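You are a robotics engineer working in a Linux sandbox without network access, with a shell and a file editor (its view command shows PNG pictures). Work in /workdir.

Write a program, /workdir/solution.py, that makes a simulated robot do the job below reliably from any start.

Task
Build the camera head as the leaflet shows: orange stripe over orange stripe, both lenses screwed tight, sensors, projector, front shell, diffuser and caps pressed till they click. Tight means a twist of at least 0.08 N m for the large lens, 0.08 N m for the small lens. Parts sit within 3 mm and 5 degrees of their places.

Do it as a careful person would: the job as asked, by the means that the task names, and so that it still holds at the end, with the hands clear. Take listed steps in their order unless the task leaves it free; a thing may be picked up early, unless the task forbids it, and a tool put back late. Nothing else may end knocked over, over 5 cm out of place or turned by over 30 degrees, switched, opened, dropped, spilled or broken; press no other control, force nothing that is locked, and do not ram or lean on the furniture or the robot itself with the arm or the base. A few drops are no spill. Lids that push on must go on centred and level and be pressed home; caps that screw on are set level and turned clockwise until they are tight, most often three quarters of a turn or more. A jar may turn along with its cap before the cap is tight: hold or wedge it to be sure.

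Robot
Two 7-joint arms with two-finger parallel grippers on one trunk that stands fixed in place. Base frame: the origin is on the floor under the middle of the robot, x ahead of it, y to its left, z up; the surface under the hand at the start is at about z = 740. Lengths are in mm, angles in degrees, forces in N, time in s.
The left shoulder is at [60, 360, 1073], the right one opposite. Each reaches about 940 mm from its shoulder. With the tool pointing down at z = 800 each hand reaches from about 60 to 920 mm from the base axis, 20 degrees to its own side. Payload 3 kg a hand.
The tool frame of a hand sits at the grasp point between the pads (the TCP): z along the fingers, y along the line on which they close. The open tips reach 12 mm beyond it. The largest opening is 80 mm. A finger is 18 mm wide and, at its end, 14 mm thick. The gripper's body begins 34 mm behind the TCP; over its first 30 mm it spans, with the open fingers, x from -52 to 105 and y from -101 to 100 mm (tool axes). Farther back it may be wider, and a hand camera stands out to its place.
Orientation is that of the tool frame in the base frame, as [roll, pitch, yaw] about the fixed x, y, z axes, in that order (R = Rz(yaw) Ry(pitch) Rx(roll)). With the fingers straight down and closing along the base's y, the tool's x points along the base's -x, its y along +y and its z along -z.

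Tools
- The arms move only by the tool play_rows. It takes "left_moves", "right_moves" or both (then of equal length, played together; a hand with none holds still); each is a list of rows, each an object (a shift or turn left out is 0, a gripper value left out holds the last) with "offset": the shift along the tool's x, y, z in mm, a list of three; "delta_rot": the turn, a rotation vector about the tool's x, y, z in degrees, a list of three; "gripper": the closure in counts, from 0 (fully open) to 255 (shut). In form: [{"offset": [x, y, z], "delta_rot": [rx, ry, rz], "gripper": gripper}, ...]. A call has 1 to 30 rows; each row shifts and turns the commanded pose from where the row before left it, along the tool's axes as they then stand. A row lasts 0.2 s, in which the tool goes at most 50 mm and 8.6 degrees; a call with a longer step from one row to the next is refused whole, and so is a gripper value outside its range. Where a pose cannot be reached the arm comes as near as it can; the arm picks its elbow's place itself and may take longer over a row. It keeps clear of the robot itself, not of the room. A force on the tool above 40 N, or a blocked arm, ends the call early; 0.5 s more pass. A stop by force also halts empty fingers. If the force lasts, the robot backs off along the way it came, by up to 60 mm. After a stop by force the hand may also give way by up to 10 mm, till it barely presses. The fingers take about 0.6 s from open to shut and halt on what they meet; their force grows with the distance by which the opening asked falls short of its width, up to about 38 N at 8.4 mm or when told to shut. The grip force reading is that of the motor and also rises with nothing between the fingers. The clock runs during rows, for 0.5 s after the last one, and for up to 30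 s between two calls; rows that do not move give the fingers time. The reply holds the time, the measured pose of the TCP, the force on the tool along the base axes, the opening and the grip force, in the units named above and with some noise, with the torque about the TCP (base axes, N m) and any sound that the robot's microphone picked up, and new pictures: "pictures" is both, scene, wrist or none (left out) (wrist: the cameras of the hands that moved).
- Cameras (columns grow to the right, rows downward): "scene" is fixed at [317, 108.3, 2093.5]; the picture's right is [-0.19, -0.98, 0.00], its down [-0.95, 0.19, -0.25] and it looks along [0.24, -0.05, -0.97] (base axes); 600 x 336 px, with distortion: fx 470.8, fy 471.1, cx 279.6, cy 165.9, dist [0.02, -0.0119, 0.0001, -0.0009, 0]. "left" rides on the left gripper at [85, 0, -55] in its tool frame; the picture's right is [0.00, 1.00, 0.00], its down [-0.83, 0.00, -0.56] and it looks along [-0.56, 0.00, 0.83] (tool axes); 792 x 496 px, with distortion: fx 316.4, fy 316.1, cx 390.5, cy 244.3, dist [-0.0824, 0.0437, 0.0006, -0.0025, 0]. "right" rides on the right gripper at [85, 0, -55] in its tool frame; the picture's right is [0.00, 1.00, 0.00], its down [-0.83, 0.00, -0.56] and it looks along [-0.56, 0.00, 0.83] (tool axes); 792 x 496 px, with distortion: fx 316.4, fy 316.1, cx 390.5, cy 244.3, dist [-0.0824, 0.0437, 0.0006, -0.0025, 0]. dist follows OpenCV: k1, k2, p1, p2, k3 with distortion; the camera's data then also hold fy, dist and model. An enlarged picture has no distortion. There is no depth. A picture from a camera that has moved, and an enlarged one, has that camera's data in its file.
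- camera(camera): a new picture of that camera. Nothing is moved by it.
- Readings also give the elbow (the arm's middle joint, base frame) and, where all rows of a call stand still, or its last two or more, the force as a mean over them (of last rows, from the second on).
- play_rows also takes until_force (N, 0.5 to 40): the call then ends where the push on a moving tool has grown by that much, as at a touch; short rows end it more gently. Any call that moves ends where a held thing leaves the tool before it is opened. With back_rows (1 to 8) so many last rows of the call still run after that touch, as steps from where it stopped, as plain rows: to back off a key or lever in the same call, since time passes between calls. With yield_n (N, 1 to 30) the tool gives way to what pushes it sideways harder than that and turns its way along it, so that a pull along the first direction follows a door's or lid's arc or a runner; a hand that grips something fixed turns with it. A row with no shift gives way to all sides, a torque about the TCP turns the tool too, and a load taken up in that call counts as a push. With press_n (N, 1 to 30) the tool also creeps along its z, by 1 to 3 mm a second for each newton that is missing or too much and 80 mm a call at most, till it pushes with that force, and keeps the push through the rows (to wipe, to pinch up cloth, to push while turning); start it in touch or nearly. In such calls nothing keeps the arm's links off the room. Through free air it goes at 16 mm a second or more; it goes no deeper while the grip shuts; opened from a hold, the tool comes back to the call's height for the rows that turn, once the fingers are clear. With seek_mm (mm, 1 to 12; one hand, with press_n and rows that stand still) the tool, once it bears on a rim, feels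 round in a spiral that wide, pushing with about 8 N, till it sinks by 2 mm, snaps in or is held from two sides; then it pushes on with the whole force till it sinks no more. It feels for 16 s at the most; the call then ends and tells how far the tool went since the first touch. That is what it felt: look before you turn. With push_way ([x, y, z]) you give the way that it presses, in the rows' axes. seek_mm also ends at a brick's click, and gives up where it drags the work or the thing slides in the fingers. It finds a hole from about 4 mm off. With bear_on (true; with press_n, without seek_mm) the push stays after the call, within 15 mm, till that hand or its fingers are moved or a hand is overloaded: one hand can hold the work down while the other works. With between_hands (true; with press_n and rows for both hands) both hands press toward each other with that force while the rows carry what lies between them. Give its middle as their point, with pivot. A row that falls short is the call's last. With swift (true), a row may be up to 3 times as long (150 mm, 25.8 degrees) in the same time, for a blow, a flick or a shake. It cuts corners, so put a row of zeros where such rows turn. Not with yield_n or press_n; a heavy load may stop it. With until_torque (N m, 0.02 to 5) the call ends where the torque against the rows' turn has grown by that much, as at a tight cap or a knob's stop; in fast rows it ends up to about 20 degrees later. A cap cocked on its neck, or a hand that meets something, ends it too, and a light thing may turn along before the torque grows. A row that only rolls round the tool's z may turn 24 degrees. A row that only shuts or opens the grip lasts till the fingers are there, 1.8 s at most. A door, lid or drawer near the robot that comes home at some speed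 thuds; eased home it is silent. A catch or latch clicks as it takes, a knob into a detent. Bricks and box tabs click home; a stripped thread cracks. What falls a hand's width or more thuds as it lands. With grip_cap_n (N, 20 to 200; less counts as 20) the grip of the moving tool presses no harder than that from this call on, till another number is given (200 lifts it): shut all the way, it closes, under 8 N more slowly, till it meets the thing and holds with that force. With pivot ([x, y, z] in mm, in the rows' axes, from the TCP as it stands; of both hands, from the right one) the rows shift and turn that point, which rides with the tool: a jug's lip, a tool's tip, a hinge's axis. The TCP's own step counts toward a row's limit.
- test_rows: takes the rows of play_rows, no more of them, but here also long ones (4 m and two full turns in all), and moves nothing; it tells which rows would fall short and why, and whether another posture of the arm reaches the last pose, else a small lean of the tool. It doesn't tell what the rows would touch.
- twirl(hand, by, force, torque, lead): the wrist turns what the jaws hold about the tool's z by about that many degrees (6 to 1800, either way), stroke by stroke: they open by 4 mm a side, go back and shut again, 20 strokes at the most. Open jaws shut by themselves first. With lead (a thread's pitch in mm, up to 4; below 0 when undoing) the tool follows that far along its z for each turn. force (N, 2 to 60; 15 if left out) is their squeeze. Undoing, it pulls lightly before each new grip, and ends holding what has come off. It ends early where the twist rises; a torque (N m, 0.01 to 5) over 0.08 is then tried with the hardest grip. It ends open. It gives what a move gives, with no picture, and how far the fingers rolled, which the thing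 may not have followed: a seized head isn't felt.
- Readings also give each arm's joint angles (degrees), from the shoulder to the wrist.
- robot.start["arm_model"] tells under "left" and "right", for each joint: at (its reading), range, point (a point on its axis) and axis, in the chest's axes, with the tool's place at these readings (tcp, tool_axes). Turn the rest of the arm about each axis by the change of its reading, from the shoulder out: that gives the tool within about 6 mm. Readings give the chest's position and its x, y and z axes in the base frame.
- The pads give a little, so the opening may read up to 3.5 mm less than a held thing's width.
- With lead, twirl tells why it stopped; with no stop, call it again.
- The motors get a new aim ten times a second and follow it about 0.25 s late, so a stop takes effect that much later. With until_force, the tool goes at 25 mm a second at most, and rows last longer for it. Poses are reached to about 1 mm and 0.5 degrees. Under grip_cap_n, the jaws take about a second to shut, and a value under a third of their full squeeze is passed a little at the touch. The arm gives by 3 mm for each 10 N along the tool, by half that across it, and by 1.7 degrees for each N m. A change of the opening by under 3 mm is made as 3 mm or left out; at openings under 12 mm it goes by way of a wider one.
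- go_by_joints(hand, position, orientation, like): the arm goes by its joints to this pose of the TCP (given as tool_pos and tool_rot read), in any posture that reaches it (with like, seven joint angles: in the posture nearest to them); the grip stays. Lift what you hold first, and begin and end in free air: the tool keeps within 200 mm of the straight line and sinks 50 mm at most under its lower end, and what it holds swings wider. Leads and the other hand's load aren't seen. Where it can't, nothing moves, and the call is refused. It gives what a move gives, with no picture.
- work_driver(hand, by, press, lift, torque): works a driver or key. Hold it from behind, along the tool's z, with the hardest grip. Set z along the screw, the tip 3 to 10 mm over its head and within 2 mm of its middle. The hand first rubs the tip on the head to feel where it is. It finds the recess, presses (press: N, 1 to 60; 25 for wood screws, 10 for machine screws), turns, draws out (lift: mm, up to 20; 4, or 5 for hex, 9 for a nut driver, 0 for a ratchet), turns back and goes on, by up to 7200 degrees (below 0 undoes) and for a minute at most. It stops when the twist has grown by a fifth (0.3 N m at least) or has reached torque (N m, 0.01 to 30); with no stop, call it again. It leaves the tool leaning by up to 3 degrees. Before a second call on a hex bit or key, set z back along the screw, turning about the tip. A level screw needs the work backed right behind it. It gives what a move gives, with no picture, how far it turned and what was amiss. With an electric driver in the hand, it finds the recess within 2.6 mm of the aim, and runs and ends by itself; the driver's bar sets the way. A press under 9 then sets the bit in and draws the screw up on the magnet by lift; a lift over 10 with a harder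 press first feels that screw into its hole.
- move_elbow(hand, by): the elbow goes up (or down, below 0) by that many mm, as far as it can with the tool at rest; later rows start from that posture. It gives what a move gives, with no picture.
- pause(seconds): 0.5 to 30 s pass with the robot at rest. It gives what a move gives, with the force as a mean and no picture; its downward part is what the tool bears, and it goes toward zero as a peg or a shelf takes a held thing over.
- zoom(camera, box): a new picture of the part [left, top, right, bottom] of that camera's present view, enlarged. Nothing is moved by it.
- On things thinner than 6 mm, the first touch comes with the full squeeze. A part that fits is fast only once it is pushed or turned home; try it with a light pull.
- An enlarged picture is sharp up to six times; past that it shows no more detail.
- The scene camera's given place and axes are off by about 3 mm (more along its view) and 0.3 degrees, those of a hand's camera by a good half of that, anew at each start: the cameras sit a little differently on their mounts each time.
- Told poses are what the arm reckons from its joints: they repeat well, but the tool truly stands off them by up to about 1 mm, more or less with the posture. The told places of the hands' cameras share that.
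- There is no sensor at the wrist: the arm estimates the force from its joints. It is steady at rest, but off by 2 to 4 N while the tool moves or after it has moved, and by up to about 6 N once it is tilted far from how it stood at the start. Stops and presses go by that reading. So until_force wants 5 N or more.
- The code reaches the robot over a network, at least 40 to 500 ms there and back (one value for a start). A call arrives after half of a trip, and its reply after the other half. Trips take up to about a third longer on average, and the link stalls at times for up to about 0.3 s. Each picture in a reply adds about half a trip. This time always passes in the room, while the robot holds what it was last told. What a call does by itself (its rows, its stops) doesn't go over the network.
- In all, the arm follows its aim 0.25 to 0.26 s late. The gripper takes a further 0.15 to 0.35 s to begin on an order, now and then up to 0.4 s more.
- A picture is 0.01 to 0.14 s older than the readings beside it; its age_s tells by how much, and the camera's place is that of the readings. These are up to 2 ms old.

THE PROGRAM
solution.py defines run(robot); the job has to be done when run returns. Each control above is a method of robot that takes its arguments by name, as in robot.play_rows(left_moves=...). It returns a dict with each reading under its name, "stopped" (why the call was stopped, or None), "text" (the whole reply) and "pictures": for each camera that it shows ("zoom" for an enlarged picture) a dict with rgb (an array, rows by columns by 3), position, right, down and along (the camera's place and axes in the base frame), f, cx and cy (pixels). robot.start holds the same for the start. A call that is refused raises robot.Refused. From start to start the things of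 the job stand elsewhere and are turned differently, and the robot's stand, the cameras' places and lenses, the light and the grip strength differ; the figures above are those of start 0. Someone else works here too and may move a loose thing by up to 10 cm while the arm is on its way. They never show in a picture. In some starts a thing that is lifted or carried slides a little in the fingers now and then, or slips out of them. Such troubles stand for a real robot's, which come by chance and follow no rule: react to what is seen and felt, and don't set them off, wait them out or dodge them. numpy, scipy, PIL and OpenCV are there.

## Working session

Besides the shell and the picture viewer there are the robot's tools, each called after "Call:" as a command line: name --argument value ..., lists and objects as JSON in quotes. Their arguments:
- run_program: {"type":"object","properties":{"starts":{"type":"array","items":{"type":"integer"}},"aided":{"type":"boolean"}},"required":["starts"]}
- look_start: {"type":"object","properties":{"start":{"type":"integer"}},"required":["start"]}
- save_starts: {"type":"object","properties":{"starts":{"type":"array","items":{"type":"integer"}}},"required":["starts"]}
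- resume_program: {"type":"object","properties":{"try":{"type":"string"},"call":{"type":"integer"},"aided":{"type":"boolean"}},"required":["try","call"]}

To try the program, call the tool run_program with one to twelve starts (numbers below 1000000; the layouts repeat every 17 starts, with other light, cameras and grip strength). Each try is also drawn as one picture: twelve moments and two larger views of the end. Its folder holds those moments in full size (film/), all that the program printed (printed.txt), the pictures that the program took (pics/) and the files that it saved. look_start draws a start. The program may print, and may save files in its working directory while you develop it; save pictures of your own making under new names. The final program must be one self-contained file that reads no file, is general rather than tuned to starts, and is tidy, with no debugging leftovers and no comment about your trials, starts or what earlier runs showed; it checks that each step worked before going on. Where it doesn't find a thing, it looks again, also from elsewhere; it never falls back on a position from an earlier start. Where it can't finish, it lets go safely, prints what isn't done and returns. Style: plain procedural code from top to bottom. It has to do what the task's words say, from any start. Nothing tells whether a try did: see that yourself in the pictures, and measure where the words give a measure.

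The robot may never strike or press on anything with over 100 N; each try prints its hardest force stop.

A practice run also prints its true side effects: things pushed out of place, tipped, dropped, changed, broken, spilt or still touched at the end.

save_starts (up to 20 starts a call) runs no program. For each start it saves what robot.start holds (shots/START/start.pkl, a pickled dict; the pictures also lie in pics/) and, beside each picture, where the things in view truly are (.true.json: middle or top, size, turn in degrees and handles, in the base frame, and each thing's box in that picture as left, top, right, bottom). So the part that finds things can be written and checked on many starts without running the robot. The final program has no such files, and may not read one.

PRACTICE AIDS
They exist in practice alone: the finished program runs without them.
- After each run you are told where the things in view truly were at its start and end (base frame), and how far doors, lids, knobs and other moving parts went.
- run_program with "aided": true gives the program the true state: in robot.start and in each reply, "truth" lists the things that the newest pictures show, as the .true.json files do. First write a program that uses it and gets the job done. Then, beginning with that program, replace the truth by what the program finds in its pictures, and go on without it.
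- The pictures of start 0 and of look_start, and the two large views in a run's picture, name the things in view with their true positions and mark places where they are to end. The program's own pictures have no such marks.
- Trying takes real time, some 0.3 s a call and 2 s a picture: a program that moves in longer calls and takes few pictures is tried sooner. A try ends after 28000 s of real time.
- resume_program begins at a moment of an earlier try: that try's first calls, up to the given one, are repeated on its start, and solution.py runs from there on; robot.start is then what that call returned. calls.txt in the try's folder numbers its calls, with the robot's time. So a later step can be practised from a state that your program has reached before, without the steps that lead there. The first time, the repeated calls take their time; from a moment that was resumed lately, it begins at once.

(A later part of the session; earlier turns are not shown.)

```bash
cd /workdir && cat src/a_geometry.py src/b_models.py src/c_fit.py
```

```text
"""Builds the camera head: finds the parts with the hand cameras, then fits them in the leaflet's order.

Poses are 4 x 4 matrices, lengths mm, angles degrees. A part's frame lies under its middle, z up.
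"""
import itertools

import cv2
import numpy as np
from scipy.optimize import linear_sum_assignment
from scipy.spatial import KDTree
from scipy.spatial.transform import Rotation

TABLE = 740.0

# ---------------------------------------------------------------- poses

X, Y, Z = np.eye(3)
inv = np.linalg.inv
norm = np.linalg.norm


def frame(p=(0, 0, 0), yaw=0.0, pitch=0.0):
    T = np.eye(4)
    T[:3, :3] = Rotation.from_euler('yz', [pitch, yaw], degrees=True).as_matrix()
    T[:3, 3] = p
    return T


def twist(d):
    """The pose for a shift d[:3] and a rotation vector d[3:]."""
    T = np.eye(4)
    T[:3, :3] = Rotation.from_rotvec(np.radians(d[3:])).as_matrix()
    T[:3, 3] = d[:3]
    return T


def untwist(T):
    return np.r_[T[:3, 3], np.degrees(Rotation.from_matrix(T[:3, :3]).as_rotvec())]


def apply(T, points):
    return np.asarray(points, float) @ T[:3, :3].T + T[:3, 3]


def unit(v):
    return v / np.maximum(norm(v, axis=-1, keepdims=True), 1e-9)


def wrap(angle, period=360.0):
    return (angle + period / 2) % period - period / 2


def yaw_of(T):
    """The turn about the vertical, read from the y axis, which stays level when a pose is pitched."""
    return np.degrees(np.arctan2(-T[0, 1], T[1, 1]))


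def lean_of(T):
    return np.degrees(np.arccos(np.clip(T[2, 2], -1, 1)))


def raised(T, dz):
    return frame((0, 0, dz)) @ T


def at_height(T, z):
    return raised(T, z - T[2, 3])


def tool_pose(p, yaw=0.0, tilt=0.0):
    """Fingers down; at yaw 0 the camera is on the robot's side, and a positive tilt lifts it."""
    return frame(p, yaw, 180 + tilt)


def tilt_of(T):
    level = inv(frame(yaw=yaw_of(T))) @ T
    return np.degrees(np.arctan2(-level[0, 2], -level[2, 2]))


# ---------------------------------------------------------------- shapes of the parts


def line(p, q, n1, n2, r=0.0, n=10):
    """Samples of an edge between two faces with the normals n1 and n2, rounded by r."""
    p, q = np.array(p, float), np.array(q, float)
    s = np.linspace(0.08, 0.92, n)[:, None]
    one = np.ones((n, 1))
    return np.hstack([p + s * (q - p) - r * (n1 + n2), one * unit(q - p), one * n1, one * n2, one * r])


def rect(hx, hy, z, face=1, side=1, r=0.0, at=(0, 0), n=(10, 10)):
    """A level rectangle on a top (face 1) or bottom (-1): a block's rim (side 1), a pocket's (-1) or a mark (0)."""
    x, y = at
    up = face * Z
    out = []
    for s in (-1, 1):
        out.append(line((x - hx, y + s * hy, z), (x + hx, y + s * hy, z), s * side * Y if side else up, up, r, n[0]))
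        out.append(line((x + s * hx, y - hy, z), (x + s * hx, y + hy, z), s * side * X if side else up, up, r, n[1]))
    return np.vstack(out)


def posts(hx, hy, z0, z1, r=0.0, at=(0, 0), n=6):
    x, y = at
    return np.vstack([line((x + a * hx, y + b * hy, z0), (x + a * hx, y + b * hy, z1), a * X, b * Y, r, n)
                      for a in (-1, 1) for b in (-1, 1)])


def cuboid(hx, hy, z0, z1, r=0.0, n=(12, 12)):
    return np.vstack([rect(hx, hy, z1, r=r, n=n), rect(hx, hy, z0, -1, r=r, n=n), posts(hx, hy, z0, z1, r, n=8)])


def ring(radius, z, face=1, side=1, r=0.0, at=(0, 0), n=40):
    a = np.linspace(0, 2 * np.pi, n, endpoint=False)
    out = np.stack([np.cos(a), np.sin(a), 0 * a], 1)
    up = np.ones((n, 1)) * face * Z
    n1 = side * out if side else up
    return np.hstack([np.r_[at, z] + radius * out - r * (n1 + up), np.cross(Z, out), n1, up, np.full((n, 1), r)])


def box(hx, hy, z0, z1, at=(0, 0)):
    return [at[0], at[1], hx, hy, z0, z1, 0]


def drum(radius, z0, z1, at=(0, 0)):
    return [at[0], at[1], radius, radius, z0, z1, 1]


def shape(solids, edges):
    return {'solids': np.array(solids, float), 'edges': np.vstack(edges)}


def moved(model, T):
    """The model shifted, and turned by a half turn or not at all."""
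    solids, edges = model['solids'].copy(), model['edges'].copy()
    solids[:, :2] = solids[:, :2] @ T[:2, :2].T + T[:2, 3]
    solids[:, 4:6] += T[2, 3]
    edges[:, :12] = (edges[:, :12].reshape(-1, 3) @ T[:3, :3].T).reshape(-1, 12)
    edges[:, :3] += T[:3, 3]
    return {'solids': solids, 'edges': edges}


def squeezed(model, share):
    """The model made narrower along its y, as rubber is in a grip."""
    solids, edges = model['solids'].copy(), model['edges'].copy()
    solids[:, [1, 3]] *= share
    edges[:, 1] *= share
    return {'solids': solids, 'edges': edges}


def back_shell():
    solids = [box(85.7, 24.7, 0, 2.9)]
    edges = [rect(69.5, 26.8, 13.3, n=(24, 10)), rect(69.5, 26.8, 0, -1, n=(24, 1)), posts(69.5, 26.8, 0, 13.3, n=4),
             rect(63.5, 20.45, 19.6, side=-1, n=(24, 10)), rect(15.7, 13.7, 7, side=-1),
             rect(85.7, 24.7, 2.9, r=0.9, n=(60, 12)), rect(85.7, 24.7, 0, -1, r=0.9, n=(60, 12))]
    for s in (-1, 1):
        solids += [box(69.5, 3.2, 0, 13.3, (0, s * 23.6)), box(9.4, 26.8, 0, 13.3, (s * 60.1, 0)),
                   box(65.1, 1, 0, 19.6, (0, s * 21.45)), box(1, 22.05, 0, 19.6, (s * 64.5, 0)),
                   box(6.5, 20.5, 0, 15, (s * 57.2, 0)), drum(2.5, 16, 25, (s * 57, -10)),
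                   box(1.5, 10, 3, 12.3, (s * 74.9, 0))]
        edges += [line((s * 50.7, -20, 15), (s * 50.7, 20, 15), -s * X, Z), ring(1.5, 26.7, side=0, at=(s * 57, -10), n=10)]
    return shape(solids, edges)


def circuit_board():
    solids = [box(62.5, 18, 0, 7.9)]
    edges = [rect(62.5, 18, 7.9, n=(30, 12)), rect(62.5, 18, 0, -1, n=(24, 12))]
    edges += [ring(3, 7.9, side=-1, at=(x, -10), n=12) for x in (-57, 57)]
    for x, hx, hy in ((-38, 9, 3), (0, 4, 6), (38, 7, 4.5)):
        solids.append(box(hx, hy, 7.9, 14, (x, 0)))
        edges += [rect(hx, hy, 7.9, -1, at=(x, 0), n=(6, 6)), posts(hx, hy, 7.9, 14, at=(x, 0), n=3),
                  rect(hx - 1, hy - 1, 15, at=(x, 0), n=(5, 5))]
    return shape(solids, edges)


def front_shell():
    solids = [box(69.6, 26.9, 0, 36.3)] + [box(1.5, 10, 0, 29, (x, 0)) for x in (-74.9, 74.9)]
    edges = [rect(69.6, 26.9, 36.3, n=(30, 14)), rect(69.5, 26.8, 0, -1, r=0.6, n=(24, 12)), posts(69.5, 26.8, 0, 34, 0.6),
             rect(2.6, 26.8, 36.3, side=0, at=(-59.5, 0), n=(1, 10))]
    edges += [ring(r, 36.3, side=-1, at=(x, 0), n=24) for x, r in ((-38, 9.55), (0, 6.2), (38, 7.55))]
    edges += [posts(1.5, 10, 0, 28, at=(x, 0), n=8) for x in (-74.9, 74.9)]
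    return shape(solids, edges)


def end_bumper():
    """A block with a T-slot all along its face toward -x."""
    top = 43.7
    body = cuboid(7.75, 25, 0, top, 0.6, (7, 22))
    solids, edges = [box(4.42, 25, 0, top, (3.33, 0))], [body[(body[:, 0] > 0) | (np.abs(body[:, 1]) > 6)]]
    for s in (-1, 1):
        solids += [box(3.33, 7.25, 0, top, (-4.42, s * 17.75)), box(1.33, 2.45, 0, top, (-6.42, s * 8.05))]
        edges.append(line((-7.75, s * 5.6, 0), (-7.75, s * 5.6, top), -X, -s * Y, 0.6))
        for z, up in ((0, -Z), (top, Z)):
            edges += [line((-1.1, 0, z), (-1.1, s * 10.5, z), -X, up, 0.5, 5),
                      line((-5.1, s * 10.5, z), (-1.1, s * 10.5, z), -s * Y, up, 0.5, 4),
                      line((-5.1, s * 10.5, z), (-5.1, s * 5.6, z), X, up, 0.5, 4),
                      line((-7.75, s * 5.6, z), (-5.1, s * 5.6, z), -s * Y, up, 0.5, 3)]
    return shape(solids, edges)


def lens(radius, top, thread):
    knurl = np.vstack([ring(radius - 0.2, z, n=30) for z in (9, top - 9)])
    knurl[:, 9:12] = knurl[:, 6:9]
    return shape([drum(radius, 6.3, top - 1), drum(thread, 0, 6.3)],
                 [ring(radius, top + 0.2, r=1.3), ring(radius, 6.3, -1, r=0.6), ring(radius - 2.55, top + 0.2, side=-1),
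                  ring(thread, 0, -1, r=0.8, n=30), ring(thread, 6.3, -1, n=30), knurl])


def lens_cap(radius):
    return shape([drum(radius - 0.05, 0.7, 11.5)],
                 [ring(radius - 0.7, 12.3, n=56), ring(radius - 0.3, 0.3, -1, n=56), ring(radius - 2.7, 0, -1, -1, n=56)])


def finger_pads(gap):
    """The edges of the two pads that the hand's own camera sees, in the tool frame."""
    edges = []
    for s in (-1, 1):
        g = gap / 2
        edges += [line((-8.75, s * (g + 1.5), -6), (-8.75, s * (g + 7.6), -6), -X, -Z, n=14),
                  line((8.75, s * (g + 1.5), 9.07), (8.75, s * (g + 11.3), 9.07), X, Z, n=14),
                  line((-8.75, s * (g + 8.15), -6), (8.75, s * (g + 8.15), -6), -Z, -Z, n=14),
                  line((8.75, s * (g + 9.33), -6), (8.75, s * (g + 9.33), 9.07), X, X, n=14),
                  line((8.75, s * (g + 1.5), -6), (8.75, s * (g + 8.15), -6), X, -Z, n=6)]
    return shape([box(1, 1, -200, -199)], edges)


def hand_solids(gap):
    """Fingers and palm in the tool frame, as far as they hide things from the hand's camera."""
    solids = [box(21, 101, -100, -34)]
    for s in (-1, 1):
        g = gap / 2
        solids += [box(9, 7, -6, 12, (0, s * (g + 7.3))), box(10, 6, -16, -6, (0, s * (g + 13.5))),
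                   box(10.5, 7, -25, -16, (0, s * (g + 17))), box(10.5, 6, -34, -25, (0, s * (g + 21)))]
    return np.array(solids, float)


SENSOR = shape([box(12, 12, 0, 15), drum(7.5, 15, 18)], [cuboid(12, 12, 0, 15.1, 1.1), ring(7.5, 18.1), ring(7.5, 15.1, -1)])
BLOCK = shape([box(15, 13, 1, 11)], [rect(15, 13, 11), rect(15, 13, 1.2, -1), posts(15, 13, 1, 11), rect(14, 12, 12.1, side=0)])
DIFFUSER = shape([drum(8.95, 4.4, 14), drum(5.55, 0, 4.4)],
                 [ring(8.95, 14.3), ring(8.95, 4.4, -1), ring(8, 15.2, side=0), ring(5.55, 0, -1, r=0.9, n=24)])


def outline(solids):
    """Corner points that span the solids."""
    points = []
    for x, y, hx, hy, z0, z1, is_round in solids:
        a = np.radians(np.arange(0, 360, 22.5) if is_round else np.arange(45, 360, 90))
        xy = np.stack([hx * np.cos(a), hy * np.sin(a)], 1) * (1 if is_round else np.sqrt(2)) + (x, y)
        points += [np.c_[xy, np.full(len(xy), z)] for z in (z0, z1)]
    return np.vstack(points)


def filled(solids):
    """Points all through the solids, some 6 mm apart."""
    points = []
    for x, y, hx, hy, z0, z1, is_round in solids:
        axes = [np.linspace(a, b, int((b - a) / 7) + 2) for a, b in ((-hx, hx), (-hy, hy), (z0, z1))]
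        grid = np.array(list(itertools.product(*axes)))
        if is_round:
            grid[:, :2] *= hx / np.maximum(norm(grid[:, :2], axis=1, keepdims=True), hx)
        points.append(grid + (x, y, 0))
    return np.vstack(points)


def part(model, colour, size, turn, grip, base=None, seat=(0, 0, 0), rim=0.0, entered=0.0, clicks=False, mark=None):
    """size: length, width, height; turn: the least turn that leaves its looks the same (0: round); grip: x and z of
    where the TCP takes it; base: the part that takes it up; seat: x, z and yaw of its place in the back shell;
    rim: how far above its seat it strikes that part if it is out of line; entered: below what height it has surely
    gone in; mark: the colour and the place of what tells its ends apart."""
    return {'model': model, 'colour': colour, 'size': size, 'turn': turn, 'grip': grip, 'base': base, 'rim': rim,
            'seat': frame((seat[0], 0, seat[1]), seat[2]), 'entered': entered, 'clicks': clicks, 'mark': mark}


BACK_STRIPE = 'orange', box(6, 28, 2, 14, (-57, 0))
FRONT_STRIPE = 'orange', box(4, 27, 36, 36.3, (-59.5, 0))
CONNECTOR = 'purple', box(9, 3, 8, 15, (-38, 0))
SLOT = 'dark', box(1.5, 9, 43.6, 43.7, (-3.1, 0))

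PARTS = {
    'back shell': part(back_shell(), 'grey', (172, 54, 27), 360, (0, 16), mark=BACK_STRIPE),
    'heat block': part(BLOCK, 'orange', (30, 26, 12), 180, (0, 17), 'back shell', (0, 3.5, 0), 3.5, 1.8),
    'circuit board': part(circuit_board(), 'blue', (125, 36, 15), 360, (0, 14.5), 'back shell', (0, 16.1, 0), 11, 4.8, mark=CONNECTOR),
    'depth sensor': part(SENSOR, 'purple', (24, 24, 18), 90, (0, 17), 'circuit board', (-38, 24.1, 0), 6, 2.9, True),
    'dot projector': part(SENSOR, 'red', (24, 24, 18), 90, (0, 17), 'circuit board', (0, 24.1, 0), 6, 2.9, True),
    'colour sensor': part(SENSOR, 'yellow', (24, 24, 18), 90, (0, 17), 'circuit board', (38, 24.1, 0), 6, 2.9, True),
    'front shell': part(front_shell(), 'grey', (153, 54, 36), 360, (0, 27), 'back shell', (0, 13.7, 0), 7, 3.2, True, FRONT_STRIPE),
    'first bumper': part(end_bumper(), 'blue', (16, 50, 44), 360, (2.7, 37), 'front shell', (-78, 3, 180), 41, 33, mark=SLOT),
    'second bumper': part(end_bumper(), 'blue', (16, 50, 44), 360, (2.7, 37), 'front shell', (78, 3, 0), 41, 33, mark=SLOT),
    'small lens': part(lens(12, 30, 7), 'silver', (24, 24, 30), 0, (0, 23), 'front shell', (38, 44, 0), 6, 5),
    'large lens': part(lens(14.97, 36, 9), 'black', (30, 30, 36), 0, (0, 27), 'front shell', (-38, 44, 0), 6, 5),
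    'diffuser': part(DIFFUSER, 'red', (18, 18, 15), 0, (0, 18), 'front shell', (0, 46, 0), 4.4, 2.7, True),
    'large cap': part(lens_cap(18), 'black', (36, 36, 12), 0, (0, 14), 'large lens', (-38, 74, 0), 6, 3.2, True),
    'small cap': part(lens_cap(15), 'black', (30, 30, 12), 0, (0, 14), 'small lens', (38, 68, 0), 6, 3.2, True),
}
BASE = 'back shell'

# What the program knows as it goes; run() sets it up.
S = {}


def model_of(name):
    """The part's shape; the back shell's is that of all that has been built on it."""
    if name != BASE:
        return PARTS[name]['model']
    models = [moved(PARTS[n]['model'], PARTS[n]['seat']) for n in S['fitted']]
    return shape(np.vstack([m['solids'] for m in models]), [m['edges'] for m in models])


def solids_of(name):
    return model_of(name)['solids']


def seat_of(name, turn=0):
    return S['at'][BASE] @ PARTS[name]['seat'] @ frame(yaw=turn)


def middle_of(name, T):
    return apply(T, (0, 0, PARTS[name]['size'][2] / 2))


def upright(T):
    return T[2, 2] > 0.7


def lying(T):
    return abs(T[2, 2]) < 0.7


def resting(name, T):
    """The part turned as at T and resting on the level z = 0, with its middle over the origin."""
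    half_height = np.abs(T[2, :3]).round() @ PARTS[name]['size'] / 2
    if PARTS[name]['turn'] == 0 and lying(T):
        half_height = PARTS[name]['size'][0] / 2
    return frame(half_height * Z - middle_of(name, T)) @ T


def reversed_pose(name, T):
    """The pose with the same outline as T: end for end for a long part, top for bottom for a round or square one."""
    middle = middle_of(name, frame())
    return T @ twist(np.r_[middle, 180 * (Z if PARTS[name]['turn'] > 90 else X)]) @ frame(-middle)
# ---------------------------------------------------------------- fitting a shape to the edges in a picture


def project(pic, points):
    C = apply(inv(pic['T']), points)
    return pic['f'] * C[..., :2] / np.maximum(C[..., 2:], 1.0) + (pic['cx'], pic['cy'])


def on_plane(pic, uv, z):
    """Where the rays through these pixels meet the level plane at the height z."""
    uv = (np.asarray(uv, float) - (pic['cx'], pic['cy'])) / pic['f']
    rays = np.concatenate([uv, np.ones_like(uv[..., :1])], -1) @ pic['T'][:3, :3].T
    eye = pic['T'][:3, 3]
    return eye + rays * (z - eye[2]) / np.minimum(rays[..., 2:], -1e-3)


def hidden(points, eye, solids, T, grow):
    """Which of the points the solids at the pose T hide from the eye."""
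    points, eye = apply(inv(T), points), apply(inv(T), eye)
    d = eye - points
    d[np.abs(d) < 1e-6] = 1e-6
    out = np.zeros(len(points), bool)
    for x, y, hx, hy, z0, z1, is_round in solids:
        a = (np.array([x - hx, y - hy, z0]) - grow - points) / d
        b = (np.array([x + hx, y + hy, z1]) + grow - points) / d
        near, far = np.minimum(a, b).max(1), np.maximum(a, b).min(1)
        if is_round:
            e = points[:, :2] - (x, y)
            dd = (d[:, :2] ** 2).sum(1)
            mid = -(e * d[:, :2]).sum(1) / dd
            half = np.sqrt(np.maximum(mid ** 2 - ((e ** 2).sum(1) - (hx + grow) ** 2) / dd, 0))
            near, far = np.maximum(near, mid - half), np.minimum(far, mid + half)
        out |= np.maximum(near, 0) < np.minimum(far, 1)
    return out


def contour(model, eye):
    """Points, directions and weights of the model's edges as they show from the eye, in the model's frame."""
    E = model['edges']
    points, along, n1, n2, r = E[:, :3], E[:, 3:6], E[:, 6:9], E[:, 9:12], E[:, 12:]
    view = unit(eye - points)
    a, b = (n1 * view).sum(1) > 0, (n2 * view).sum(1) > 0
    out = unit(np.cross(along, view))
    out *= np.sign((out * (n1 + n2)).sum(1, keepdims=True))
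    crease = a & b
    out[crease] = unit(n1 + n2)[crease]
    points, along, weight = [points + r * out], [along], [np.where(crease & (r[:, 0] > 0), 0.3, 1.0) * (a | b)]
    for x, y, radius, _, z0, z1, is_round in model['solids']:
        if is_round:
            e = eye[:2] - (x, y)
            spread = np.arccos(radius / max(norm(e), radius))
            z = np.linspace(z0 + 0.7, z1 - 0.7, 2 + int((z1 - z0) / 1.6))
            for angle in np.arctan2(e[1], e[0]) + np.array([-spread, spread]):
                points.append(np.stack([0 * z + x + radius * np.cos(angle), 0 * z + y + radius * np.sin(angle), z], 1))
                along.append(np.tile(Z, (len(z), 1)))
                weight.append(np.full(len(z), float(spread > 0.3)))
    return np.vstack(points), np.vstack(along), np.concatenate(weight)


def visible_edges(pic, model, T, covers, pivot):
    """The edge samples in view: pixels, normals, weights, pixels per mm, and their shift for a twist about pivot."""
    eye = pic['T'][:3, 3]
    points, along, weight = contour(model, apply(inv(T), eye))
    points, along = apply(T, points), along @ T[:3, :3].T
    uv = project(pic, points)
    height, width = pic['tone'].shape[:2]
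    scale = pic['f'] / norm(points - eye, axis=1)
    tangent = project(pic, points + along) - uv
    keep = (weight > 0) & (uv > 4).all(1) & (uv < (width - 5, height - 5)).all(1) & (norm(tangent, axis=1) > 0.25 * scale)
    keep &= ~hidden(points, eye, model['solids'], T, -0.45)
    for solids, at in covers:
        keep &= ~hidden(points, eye, solids, at, 0.8)
    points, uv, weight, scale = points[keep], uv[keep], weight[keep], scale[keep]
    normal = unit(tangent[keep])[:, ::-1] * (1, -1)
    local = apply(inv(pivot), points)
    shifts = [((project(pic, apply(pivot @ twist(0.01 * d), local)) - uv) * normal).sum(1) / 0.01 for d in np.eye(6)]
    return uv, normal, weight, scale, np.array(shifts).T


def edge_profiles(pic, uv, normal, reach):
    """How strongly the colour changes across each edge sample, from -reach to reach pixels, in units of the grain."""
    s = np.arange(-reach - 1, reach + 2)
    tangent = normal[:, ::-1] * (1, -1)
    total = 0
    for k in (-3, -1.5, 0, 1.5, 3):
        at = (uv + k * tangent)[:, None] + s[None, :, None] * normal[:, None]
        total = total + cv2.remap(pic['tone'], at.astype(np.float32), None, cv2.INTER_LINEAR, borderMode=cv2.BORDER_REPLICATE)
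    return norm(total[:, 2:] - total[:, :-2], axis=2) / 5


def tone_of(rgb):
    """The picture smoothed a little and scaled so that its grain gives changes of about 1 in the edge profiles."""
    tone = cv2.GaussianBlur(np.sqrt(rgb.astype(np.float32) + 8), (0, 0), 0.9)
    streaks = cv2.blur(tone, (7, 1))
    return tone / max(np.percentile(norm(streaks[2::4] - streaks[:-2:4], axis=2), 40), 0.03)


def nearest_edges(strength, sigma):
    """For each profile the offset of its best peak near the middle, and how clear that peak is (0 to 1)."""
    reach = strength.shape[1] // 2
    s = np.arange(-reach, reach + 1)
    peak = np.zeros(strength.shape, bool)
    peak[:, 1:-1] = (strength[:, 1:-1] >= strength[:, :-2]) & (strength[:, 1:-1] > strength[:, 2:])
    score = peak * strength / (strength + 15) * np.exp(-0.5 * (s / sigma[:, None]) ** 2)
    best = np.clip(score.argmax(1), 1, 2 * reach - 1)
    rows = np.arange(len(best))
    a, b, c = strength[rows, best - 1], strength[rows, best], strength[rows, best + 1]
    offset = s[best] + np.clip(0.5 * (a - c) / np.minimum(a - 2 * b + c, -1e-6), -0.5, 0.5)
    contrast = np.maximum(b - np.minimum(strength[:, :4].mean(1), strength[:, -4:].mean(1)), 0) / (1.8 + 0.15 * b)
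    return offset, contrast ** 4 / (contrast ** 4 + 1) * (score.max(1) > 0)


def search_edges(pic, model, T, covers, pivot, span):
    """The twist within +-span, out of a grid, that lays the most edge samples on edges of the picture.

    An edge counts by how much it stands out from the calmer of its two sides."""
    uv, normal, weight, scale, shifts = visible_edges(pic, model, T, covers, pivot)
    if len(uv) < 15:
        return np.zeros(6)
    pixels = np.sqrt((shifts ** 2).mean(0)) * span
    step = max(0.2 * scale.mean(), 1.0)
    while np.prod(2 * np.ceil(pixels / step) + 1) > 12000:
        step *= 1.2
    axes = [np.linspace(-s, s, 2 * int(np.ceil(p / step)) + 1) for s, p in zip(span, pixels)]
    grid = np.array(list(itertools.product(*axes)))
    aside = int(2 * step + scale.mean()) + 2
    reach = int((np.abs(shifts) @ span).max()) + 2
    strength = edge_profiles(pic, uv, normal, reach + aside) ** 2
    strength = cv2.GaussianBlur(strength / (strength + 25), (0, 0), sigmaX=step, sigmaY=1e-3)
    strength = strength[:, aside:-aside] - np.minimum(strength[:, :-2 * aside], strength[:, 2 * aside:])
    index = np.rint(grid @ shifts.T).astype(int) + reach
    score = strength[np.arange(len(uv)), index] @ weight
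    return grid[np.argmax(score * (1 - 0.03 * ((grid / np.maximum(span, 1e-6)) ** 2).sum(1)))]


def fit(views, T, span, slack, axes=None):
    """The pose near T that matches the views, each (picture, model, covers), and the share of edges that match.

    span is the range that is searched and slack the doubt about T, both as twists about axes (T's own by default).
    """
    pivot = T if axes is None else axes
    local = inv(pivot) @ T
    span, slack = np.array(span, float), np.array(slack, float)
    d = np.zeros(6)
    for share in (1.0, 0.3) if span.any() else ():
        at = pivot @ twist(d)
        d = d + search_edges(views[0][0], views[0][1], at @ local, views[0][2], at, share * span)
    matched = 0.0
    for sigma in (0.9, 0.6, 0.4, 0.3, 0.3, 0.25):
        H, g = np.diag(1 / slack ** 2), -d / slack ** 2
        hits = total = 0.0
        at = pivot @ twist(d)
        for pic, model, covers in views:
            uv, normal, weight, scale, shifts = visible_edges(pic, model, at @ local, covers, at)
            if len(uv) < 15:
                continue
            width = np.maximum(sigma * scale, 1.2)
            error, clear = nearest_edges(edge_profiles(pic, uv, normal, int(3 * width.max()) + 4), width)
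            w = weight * clear / (1 + (2 * error / width) ** 2) / (0.3 * scale) ** 2
            H, g = H + shifts.T @ (shifts * w[:, None]), g + shifts.T @ (w * error)
            hits += (weight * (np.abs(error) < 1.2 * width) * np.minimum(1.3 * clear, 1)).sum()
            total += weight.sum()
        d = d + np.linalg.solve(H, g)
        matched = hits / max(total, 1)
    return pivot @ twist(d) @ local, matched
```

```bash
cd /workdir && cat src/c_see.py src/e_find.py
```

```text
# ---------------------------------------------------------------- finding the parts in a picture

HUES = {'yellow': (-110, -66), 'orange': (-66, -24), 'red': (-24, 25), 'purple': (25, 88), 'blue': (112, 180)}


def colour_masks(rgb, table):
    """Where the picture shows each hue, white, dark, and anything at all but the table, which has the given colour."""
    level = np.log(cv2.GaussianBlur(rgb.astype(np.float32), (0, 0), 0.8) + 6) - np.log(table + 6)
    tint = level[..., ::2] - level[..., 1:2]
    light = (level + np.log((table + 6) / (table[1] + 6))).max(2)
    chroma = tint - (0.24, 0.15)
    hue, vivid = np.degrees(np.arctan2(chroma[..., 1], chroma[..., 0])), norm(chroma, axis=2) > 0.17
    masks = {name: vivid & (light > -1.1) & (low <= hue) & (hue < high) for name, (low, high) in HUES.items()}
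    masks['white'] = ~vivid & (light > 0.1)
    masks['dark'] = light < -0.45
    masks['thing'] = (norm(cv2.GaussianBlur(tint, (0, 0), 0.6), axis=2) > 0.16) | (light < -1.05) | (light > 0.45)
    return masks


def masks_of(pic):
    """The colour masks, taken against the green of the table as this picture shows it."""
    if 'masks' not in pic:
        rgb = cv2.blur(pic['rgb'], (5, 5))[::4, ::4].reshape(-1, 3).astype(float)
        tint = np.log((rgb[:, ::2] + 6) / (rgb[:, 1:2] + 6))
        green = (tint[:, 0] < -0.15) & (tint[:, 1] < -0.07) & (tint[:, 0] > -0.5)
        pic['masks'] = colour_masks(pic['rgb'], np.median(rgb[green], 0) if green.mean() > 0.02 else np.array([92.0, 120, 101]))
    return pic['masks']


def pieces(mask, least):
    """The connected pieces of the mask, with small gaps closed, each as the (column, row) of its pixels."""
    mask = cv2.morphologyEx(mask.astype(np.uint8), cv2.MORPH_CLOSE, np.ones((3, 3)))
    count, labels, stats, _ = cv2.connectedComponentsWithStats(mask)
    return [np.argwhere(labels == i)[:, ::-1] for i in range(1, count) if stats[i, cv2.CC_STAT_AREA] >= least]


def hull(uv):
    return cv2.convexHull(np.asarray(uv, np.float32))[:, 0]


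def centre(polygon):
    m = cv2.moments(polygon)
    return np.array([m['m10'], m['m01']]) / max(m['m00'], 1e-6)


def area_of(pic, *polygons):
    mask = np.zeros(pic['rgb'].shape[:2], np.uint8)
    for polygon in polygons:
        cv2.fillConvexPoly(mask, np.rint(np.clip(polygon, -9999, 9999)).astype(np.int32), 1)
    return mask > 0


def mask_of(pic, solids, T, grow=0.0):
    solids = np.array(solids) + grow * np.array([0, 0, 1, 1, -1, 1, 0])
    return area_of(pic, *[hull(project(pic, apply(T, outline([solid])))) for solid in solids])


def steep(pic, uv):
    """Whether the camera looks down steeply enough at these pixels to tell places on the table."""
    return unit(on_plane(pic, uv, TABLE) - pic['T'][:3, 3])[..., 2] < -0.66


def shade(pic, polygon):
    """Tells things without a hue apart: the big shells are grey, small things black or silver by their rim."""
    if cv2.contourArea(on_plane(pic, polygon, TABLE)[:, :2].astype(np.float32)) > 4000:
        return 'grey'
    middle = centre(polygon)
    rim = area_of(pic, middle + 0.92 * (polygon - middle)) & ~area_of(pic, middle + 0.76 * (polygon - middle))
    return 'black' if masks_of(pic)['dark'][rim].sum() > 0.6 * rim.sum() else 'silver'


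def patches(pic, known):
    """The outlines of the things on the table, each with its colour, but for the known ones, each (solids, pose)."""
    masks = masks_of(pic)
    things = masks['thing'] & ~np.any([mask_of(pic, solids, T, 2) for solids, T in known], 0)
    hand = mask_of(pic, *pic['fingers'], 2)
    height, width = hand.shape
    for uv in pieces(things | hand, 60):
        at = uv[:, 1], uv[:, 0]
        if (uv < 2).any() or (uv > (width - 3, height - 3)).any() or hand[at].any() or not steep(pic, uv.mean(0)):
            continue
        whole, inside = hull(uv), np.zeros_like(hand)
        inside[at] = True
        shares = {colour: masks[colour][at].mean() for colour in HUES}
        main = max(shares, key=shares.get)
        yield whole, main if shares[main] > 0.22 else shade(pic, whole)
        # Things that touch in the picture come apart by their hues.
        tinted = [(hull(piece), colour) for colour in HUES for piece in pieces(inside & masks[colour], 150)]
        tinted = [patch for patch in tinted if cv2.contourArea(patch[0]) < 0.6 * cv2.contourArea(whole)]
        if tinted:
            yield from tinted
            rest = inside & ~area_of(pic, *[polygon for polygon, _ in tinted])
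            for piece in pieces(cv2.morphologyEx(rest.astype(np.uint8), cv2.MORPH_OPEN, np.ones((7, 7))), 150):
                yield hull(piece), shade(pic, hull(piece))


def rests(name):
    """The ways in which the part can rest on the table: upright or, if it is small, on one of its sides."""
    yaws = () if PARTS[name]['size'][0] > 100 else (0, 90) if PARTS[name]['turn'] > 90 else (0,)
    return [frame()] + [resting(name, frame(pitch=90) @ frame(yaw=yaw)) for yaw in yaws]


def match_outline(pic, polygon, name, rest):
    """By what share the part's outline covers the polygon at best, and its pose for that."""
    points = apply(rest, outline(solids_of(name)))
    if PARTS[name]['colour'] == 'silver' and upright(rest):
        points = points[points[:, 2] > points[:, 2].max() - 1]  # its sides mirror the table
    z = TABLE + points[:, 2].mean()
    goal, area = on_plane(pic, centre(polygon), z), cv2.contourArea(polygon)

    def tried(yaw):
        T = frame((*goal[:2], TABLE), yaw)
        for _ in range(2):
            T[:3, 3] += goal - on_plane(pic, centre(hull(project(pic, apply(T, points)))), z)
        seen = hull(project(pic, apply(T, points)))
        common = cv2.intersectConvexConvex(seen, polygon)[0]
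        return common / (area + cv2.contourArea(seen) - common), yaw, T @ rest

    if not 0.4 < area / cv2.contourArea(hull(project(pic, points + (*goal[:2], TABLE)))) < 2.5:
        return 0.0, frame()
    period = min(PARTS[name]['turn'], 180) if upright(rest) else 360
    best = max(map(tried, np.arange(0, period + 1, 10)), key=lambda t: t[0])
    if period:
        best = max(map(tried, best[1] + np.arange(-6, 7, 1.5)), key=lambda t: t[0])
    return best[0], best[2]


def fit_level(views, model, T, shift, turn, rise=0.002):
    """Fits a thing that rests on something level to the views, each (picture, covers): it may be shifted and turned."""
    axes = frame(apply(T, outline(model['solids'])).mean(0))
    return fit([(pic, model, covers) for pic, covers in views], T, (shift, shift, 0, 0, 0, turn),
               (shift + 1, shift + 1, rise, 0.01, 0.01, turn + 1), axes)


def free_turn(name, T, turn):
    return turn if PARTS[name]['turn'] or lying(T) else 0


def mark_shows(pic, name, T):
    """How much more of the part's mark shows where it should than at the other end, from -1 to 1."""
    colour, solid = PARTS[name]['mark']
    places = [mask_of(pic, [solid], T @ frame(yaw=yaw)) for yaw in (0, 180)]
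    here, there = [masks_of(pic)[colour][place].sum() / (place.sum() + 1) for place in places]
    return here - there


def merit(pic, name, T, matched, covers):
    """Of two poses that fit, the one that accounts for more edges is the right one."""
    return matched * visible_edges(pic, model_of(name), T, covers, T)[2].sum() ** 0.4


def recognise(pic, name, T, covers, shift, turn, either_way=True):
    """Fits the part near T, with either_way also reversed; gives its pose and the share of edges that match."""
    guesses = [T, reversed_pose(name, T)] if either_way else [T]
    fits = [fit_level([(pic, covers)], model_of(name), guess, shift, free_turn(name, T, turn)) for guess in guesses]
    if len(fits) == 1:
        return fits[0]
    if PARTS[name]['mark'] and upright(T):
        return max(fits, key=lambda f: f[1] + 2 * mark_shows(pic, name, f[0]))
    return fits[int(merit(pic, name, *fits[1], covers) > 1.07 * merit(pic, name, *fits[0], covers))]


def recognise_any_rest(pic, name, T, covers):
    """Fits the part near T in all the ways in which it can rest on the table; gives the best as recognise does."""
    place = (*middle_of(name, T)[:2], TABLE)
    fits = [recognise(pic, name, frame(place, yaw) @ rest, covers, 6, 12, upright(rest)) for rest in rests(name)
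            for yaw in range(0, min(PARTS[name]['turn'], 180) or 1 if upright(rest) else 360, 20)]
    return max(fits, key=lambda f: merit(pic, name, *f, covers))


def sightings(pic, names, known=()):
    """For each thing in the picture, which of these parts it may be: {name: (score, pose)}."""
    out, covers = [], [pic['fingers'], *known]
    for polygon, colour in patches(pic, known):
        may_be = {}
        for name in names:
            best = 0.0
            for rest in rests(name) if PARTS[name]['colour'] == colour or name == BASE else ():
                overlap, T = match_outline(pic, polygon, name, rest)
                if overlap > (0.85 if PARTS[name]['colour'] == 'grey' else 0.62):
                    T, matched = recognise(pic, name, T, covers, 2, 14 if lying(T) else 5, lying(T) or PARTS[name]['mark'])
                    worth = overlap * merit(pic, name, T, matched, covers)
                    if overlap * matched > 0.3 and worth > best:
                        best, may_be[name] = worth, (overlap * matched, T)
        if may_be:
            out.append(may_be)
    return out


def identify(seen, names):
    """Shares the names out among the things that were sighted, one each; gives {name: (score, pose)}."""
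    places, groups = [], []
    for may_be in seen:
        name = max(may_be, key=lambda n: may_be[n][0])
        place = middle_of(name, may_be[name][1])[:2]
        near = [i for i, p in enumerate(places) if norm(p - place) < 16]
        if near:
            groups[near[0]].append(may_be)
        else:
            places.append(place)
            groups.append([may_be])
    scores = np.array([[sum(m[n][0] for m in group if n in m) / (len(group) + 0.2) for n in names] for group in groups])
    out = {}
    for i, j in zip(*linear_sum_assignment(-scores.reshape(-1, len(names)))):
        if scores[i, j] > 0.3:
            poses = [m[names[j]] for m in groups[i] if names[j] in m]
            stands = sum(score * (1 if upright(T) else -0.8) for score, T in poses) > 0
            out[names[j]] = max((p for p in poses if upright(p[1]) == stands), key=lambda p: p[0])
    return out


def white_edge(pic):
    """The edge nearest to the robot of anything big and white in the picture, as points on the table."""
    masks = masks_of(pic)
    edge = []
    for uv in pieces(masks['thing'] & ~mask_of(pic, *pic['fingers'], 4), 3000):
        white = on_plane(pic, uv[masks['white'][uv[:, 1], uv[:, 0]]], TABLE)[:, :2]
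        white = white[(white[:, 0] > 650) & (norm(white - pic['T'][:2, 3], axis=1) < 480)]
        if len(white) > 1500:
            strip = np.rint(white[:, 1] / 6)
            edge += [white[strip == k][white[strip == k, 0].argmin()] for k in np.unique(strip)]
    return edge


def leaflet_points(edge):
    """Points on the leaflet, whose foot is the longest straight part of the white edge; it leans away from the robot."""
    if len(edge) < 20:
        return np.zeros((0, 3))
    edge = np.array(edge)
    best = np.zeros(len(edge), bool)
    for yaw in np.arange(-35, 35.1, 0.5):
        depth = edge @ frame(yaw=yaw)[:2, 0]
        near = np.abs(depth[:, None] - depth) < 4
        if near.sum(1).max() > best.sum():
            best, T = near[near.sum(1).argmax()], frame(yaw=yaw)
    depth, along = (edge[best] @ T[:2, :2]).T
    along = along[np.abs(along - np.median(along)) < 420]
    unseen = max(420 - np.ptp(along), 0)
    across = np.linspace(along.min() - unseen, along.max() + unseen, 45)
    front = [(0.48 * h, y, h) for h in range(0, 275, 10) for y in across]
    sides = [(x, y, h) for x in range(0, 200, 10) for h in range(0, min(2 * x, 275), 12) for y in across[[0, -1]]]
    return apply(T, np.array(front + sides) + (depth.mean() - 4, 0, TABLE))


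# ---------------------------------------------------------------- looking for the parts, and measuring them

VIEWPOINTS = [(690, 200), (550, 330), (400, 200), (690, -200), (550, -330), (400, -200),
              (560, -60), (700, -420), (330, -400), (300, 60), (700, 420), (330, 400), (740, 30)]


def look_down(x, y):
    """A wide picture of the table from about 300 mm above this place."""
    hand = 'left' if y > 0 else 'right'
    T = tool_pose((x + 72, y, TABLE + 260), 0, 12)
    while stretch(hand, T) > 700:
        T = drawn_in(hand, T, 15)
    set_gap(hand, 0)
    travel(hand, T)
    return snap(hand)


def find(names, first=(), least=0):
    """Looks from more and more places till these parts are found; from the least number also for the leaflet."""
    known = [(solids_of(name), T) for name, T in S['at'].items() if name not in names and name not in S['lost']]
    seen, edge, found = [], [], {}
    for count, (x, y) in enumerate([*first, *VIEWPOINTS], 1):
        pic = look_down(x, y)
        log('look', x, y, keep=pic)
        if count <= least:
            edge += white_edge(pic)
            S['leaflet'] = leaflet_points(edge)
        for may_be in sightings(pic, names, known):
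            name = max(may_be, key=lambda n: may_be[n][0])
            if all(distance(middle_of(name, may_be[name][1])[None], *thing) > 4 for thing in known):
                seen.append(may_be)
        found = identify(seen, names)
        if count >= least and all(name in found and found[name][0] > 0.72 - 0.03 * count for name in names):
            break
    for name, (score, T) in found.items():
        S['at'][name] = T
        S['lost'].discard(name)
        S['turned'].discard(name)
        log('found', name, round(score, 2), T, count)
    return len(found) == len(names) and (BASE not in names or check_stripe())


def find_again(name):
    """Looks for a part that is not where it was, first around that place."""
    near = [S['at'][name][:2, 3] + shift for shift in ((-70, 0), (-30, 130), (-30, -130))]
    return find([name], near)


def around(solids, T, margin):
    """Corner points of a box that holds the solids with a margin."""
    corners, margins = outline(solids), np.array([margin, margin, margin / 3])
    return apply(T, list(itertools.product(*zip(corners.min(0) - margins, corners.max(0) + margins))))


def covers(pic, but):
    """All that may hide the named part in the picture."""
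    poses = {name: T for name, T in S['at'].items() if name != BASE and name not in S['lost']}
    if but != BASE:
        poses.update({name: seat_of(name) for name in S['fitted']})
    if S['held'] and S['held'][0] != but:
        poses[S['held'][0]] = pic['tool'] @ S['held'][1]
    return [pic['fingers']] + [(PARTS[name]['model']['solids'], T) for name, T in poses.items() if name != but]


def inspect(hand, name, any_way=False):
    """Takes a close picture of a part and measures its place; gives the picture, or None if the part is not there.

    With any_way it may also rest in another way than was thought."""
    T = S['at'][name]
    pic = snap(hand, around(solids_of(name), T, 12))
    hiding = covers(pic, name)
    best = recognise(pic, name, T, hiding, 8, 16 if lying(T) else 7, any_way)
    if any_way and best[1] < 0.8 and PARTS[name]['size'][0] < 100:
        second = recognise_any_rest(pic, name, T, hiding)
        log('any rest', round(best[1], 2), round(second[1], 2), second[0])
        best = second if merit(pic, name, *second, hiding) > 1.1 * merit(pic, name, *best, hiding) else best
    log('inspect', name, round(best[1], 2), best[0], untwist(inv(T) @ best[0])[[0, 1, 5]].round(1), keep=pic)
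    if best[1] < 0.55:
        S['lost'].add(name)
        return None
    S['at'][name] = best[0]
    return pic


def open_views(hand, T, shifts):
    """Those of the tool's poses, shifted level from T away from its camera and sideways, that it can take."""
    points, axes = obstacles(), frame(yaw=yaw_of(T))[:3, :2]
    poses = [frame(axes @ shift) @ T for shift in shifts]
    return [P for P in poses if in_reach(hand, P) and room(P, reading(hand, 'finger_gap'), points) > 8]


def check_stripe():
    """Looks at the back shell's long sides till its stripe shows, which tells its ends apart."""
    for height, yaw, hand in itertools.product((110, 160), (90, -90), sorted(HANDS, key=lambda h: h in S['parked'])):
        T = S['at'][BASE] @ tool_pose((0, 0, height), yaw) @ frame((35, 0, 0))
        if in_reach(hand, T, 10) and room(T, 0, obstacles()) > 12:
            set_gap(hand, 0)
            pic = travel(hand, T) and inspect(hand, BASE, any_way=True)
            log('stripe', pic and round(mark_shows(pic, BASE, S['at'][BASE]), 3), keep=pic or None)
            if pic and mark_shows(pic, BASE, S['at'][BASE]) > 0.015:
                S['lost'].discard(BASE)
                return True
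    return False


def seen_in_hand(hand):
    """The held part's pose in the tool frame as the camera sees it, or None.

    Between the pads it can slide downward and swing; it is taken to have gone far only if that fits clearly better."""
    name, held = S['held']
    pic = snap(hand, around(solids_of(name), measured(hand) @ held, 12))
    model = squeezed(model_of(name), 0.956) if 'bumper' in name else model_of(name)
    views, T = [(pic, model, covers(pic, name))], pic['tool'] @ S['seen']
    sideways = 12 * max(abs(pic['tool'][2, 0]), abs((S['taken at'] @ inv(held))[2, 0]))
    near = fit(views, T, (0, 0, 1.5, 0, 1.5, 0), (0.3 + sideways / 6, 0.3, 2, 0.3, 2, 0.3), pic['tool'])
    far = fit(views, T, (2 + sideways, 0, 13, 0, 9, 0), (1 + sideways, 0.3, 13, 0.3, 9, 0.3), pic['tool'])
    T, matched = far if far[1] > near[1] + 0.08 else near
    log('in hand', round(near[1], 2), round(far[1], 2), untwist(inv(pic['tool']) @ T @ inv(held))[[0, 2, 4]].round(2), keep=pic)
    return inv(pic['tool']) @ T if matched > 0.55 else None
```

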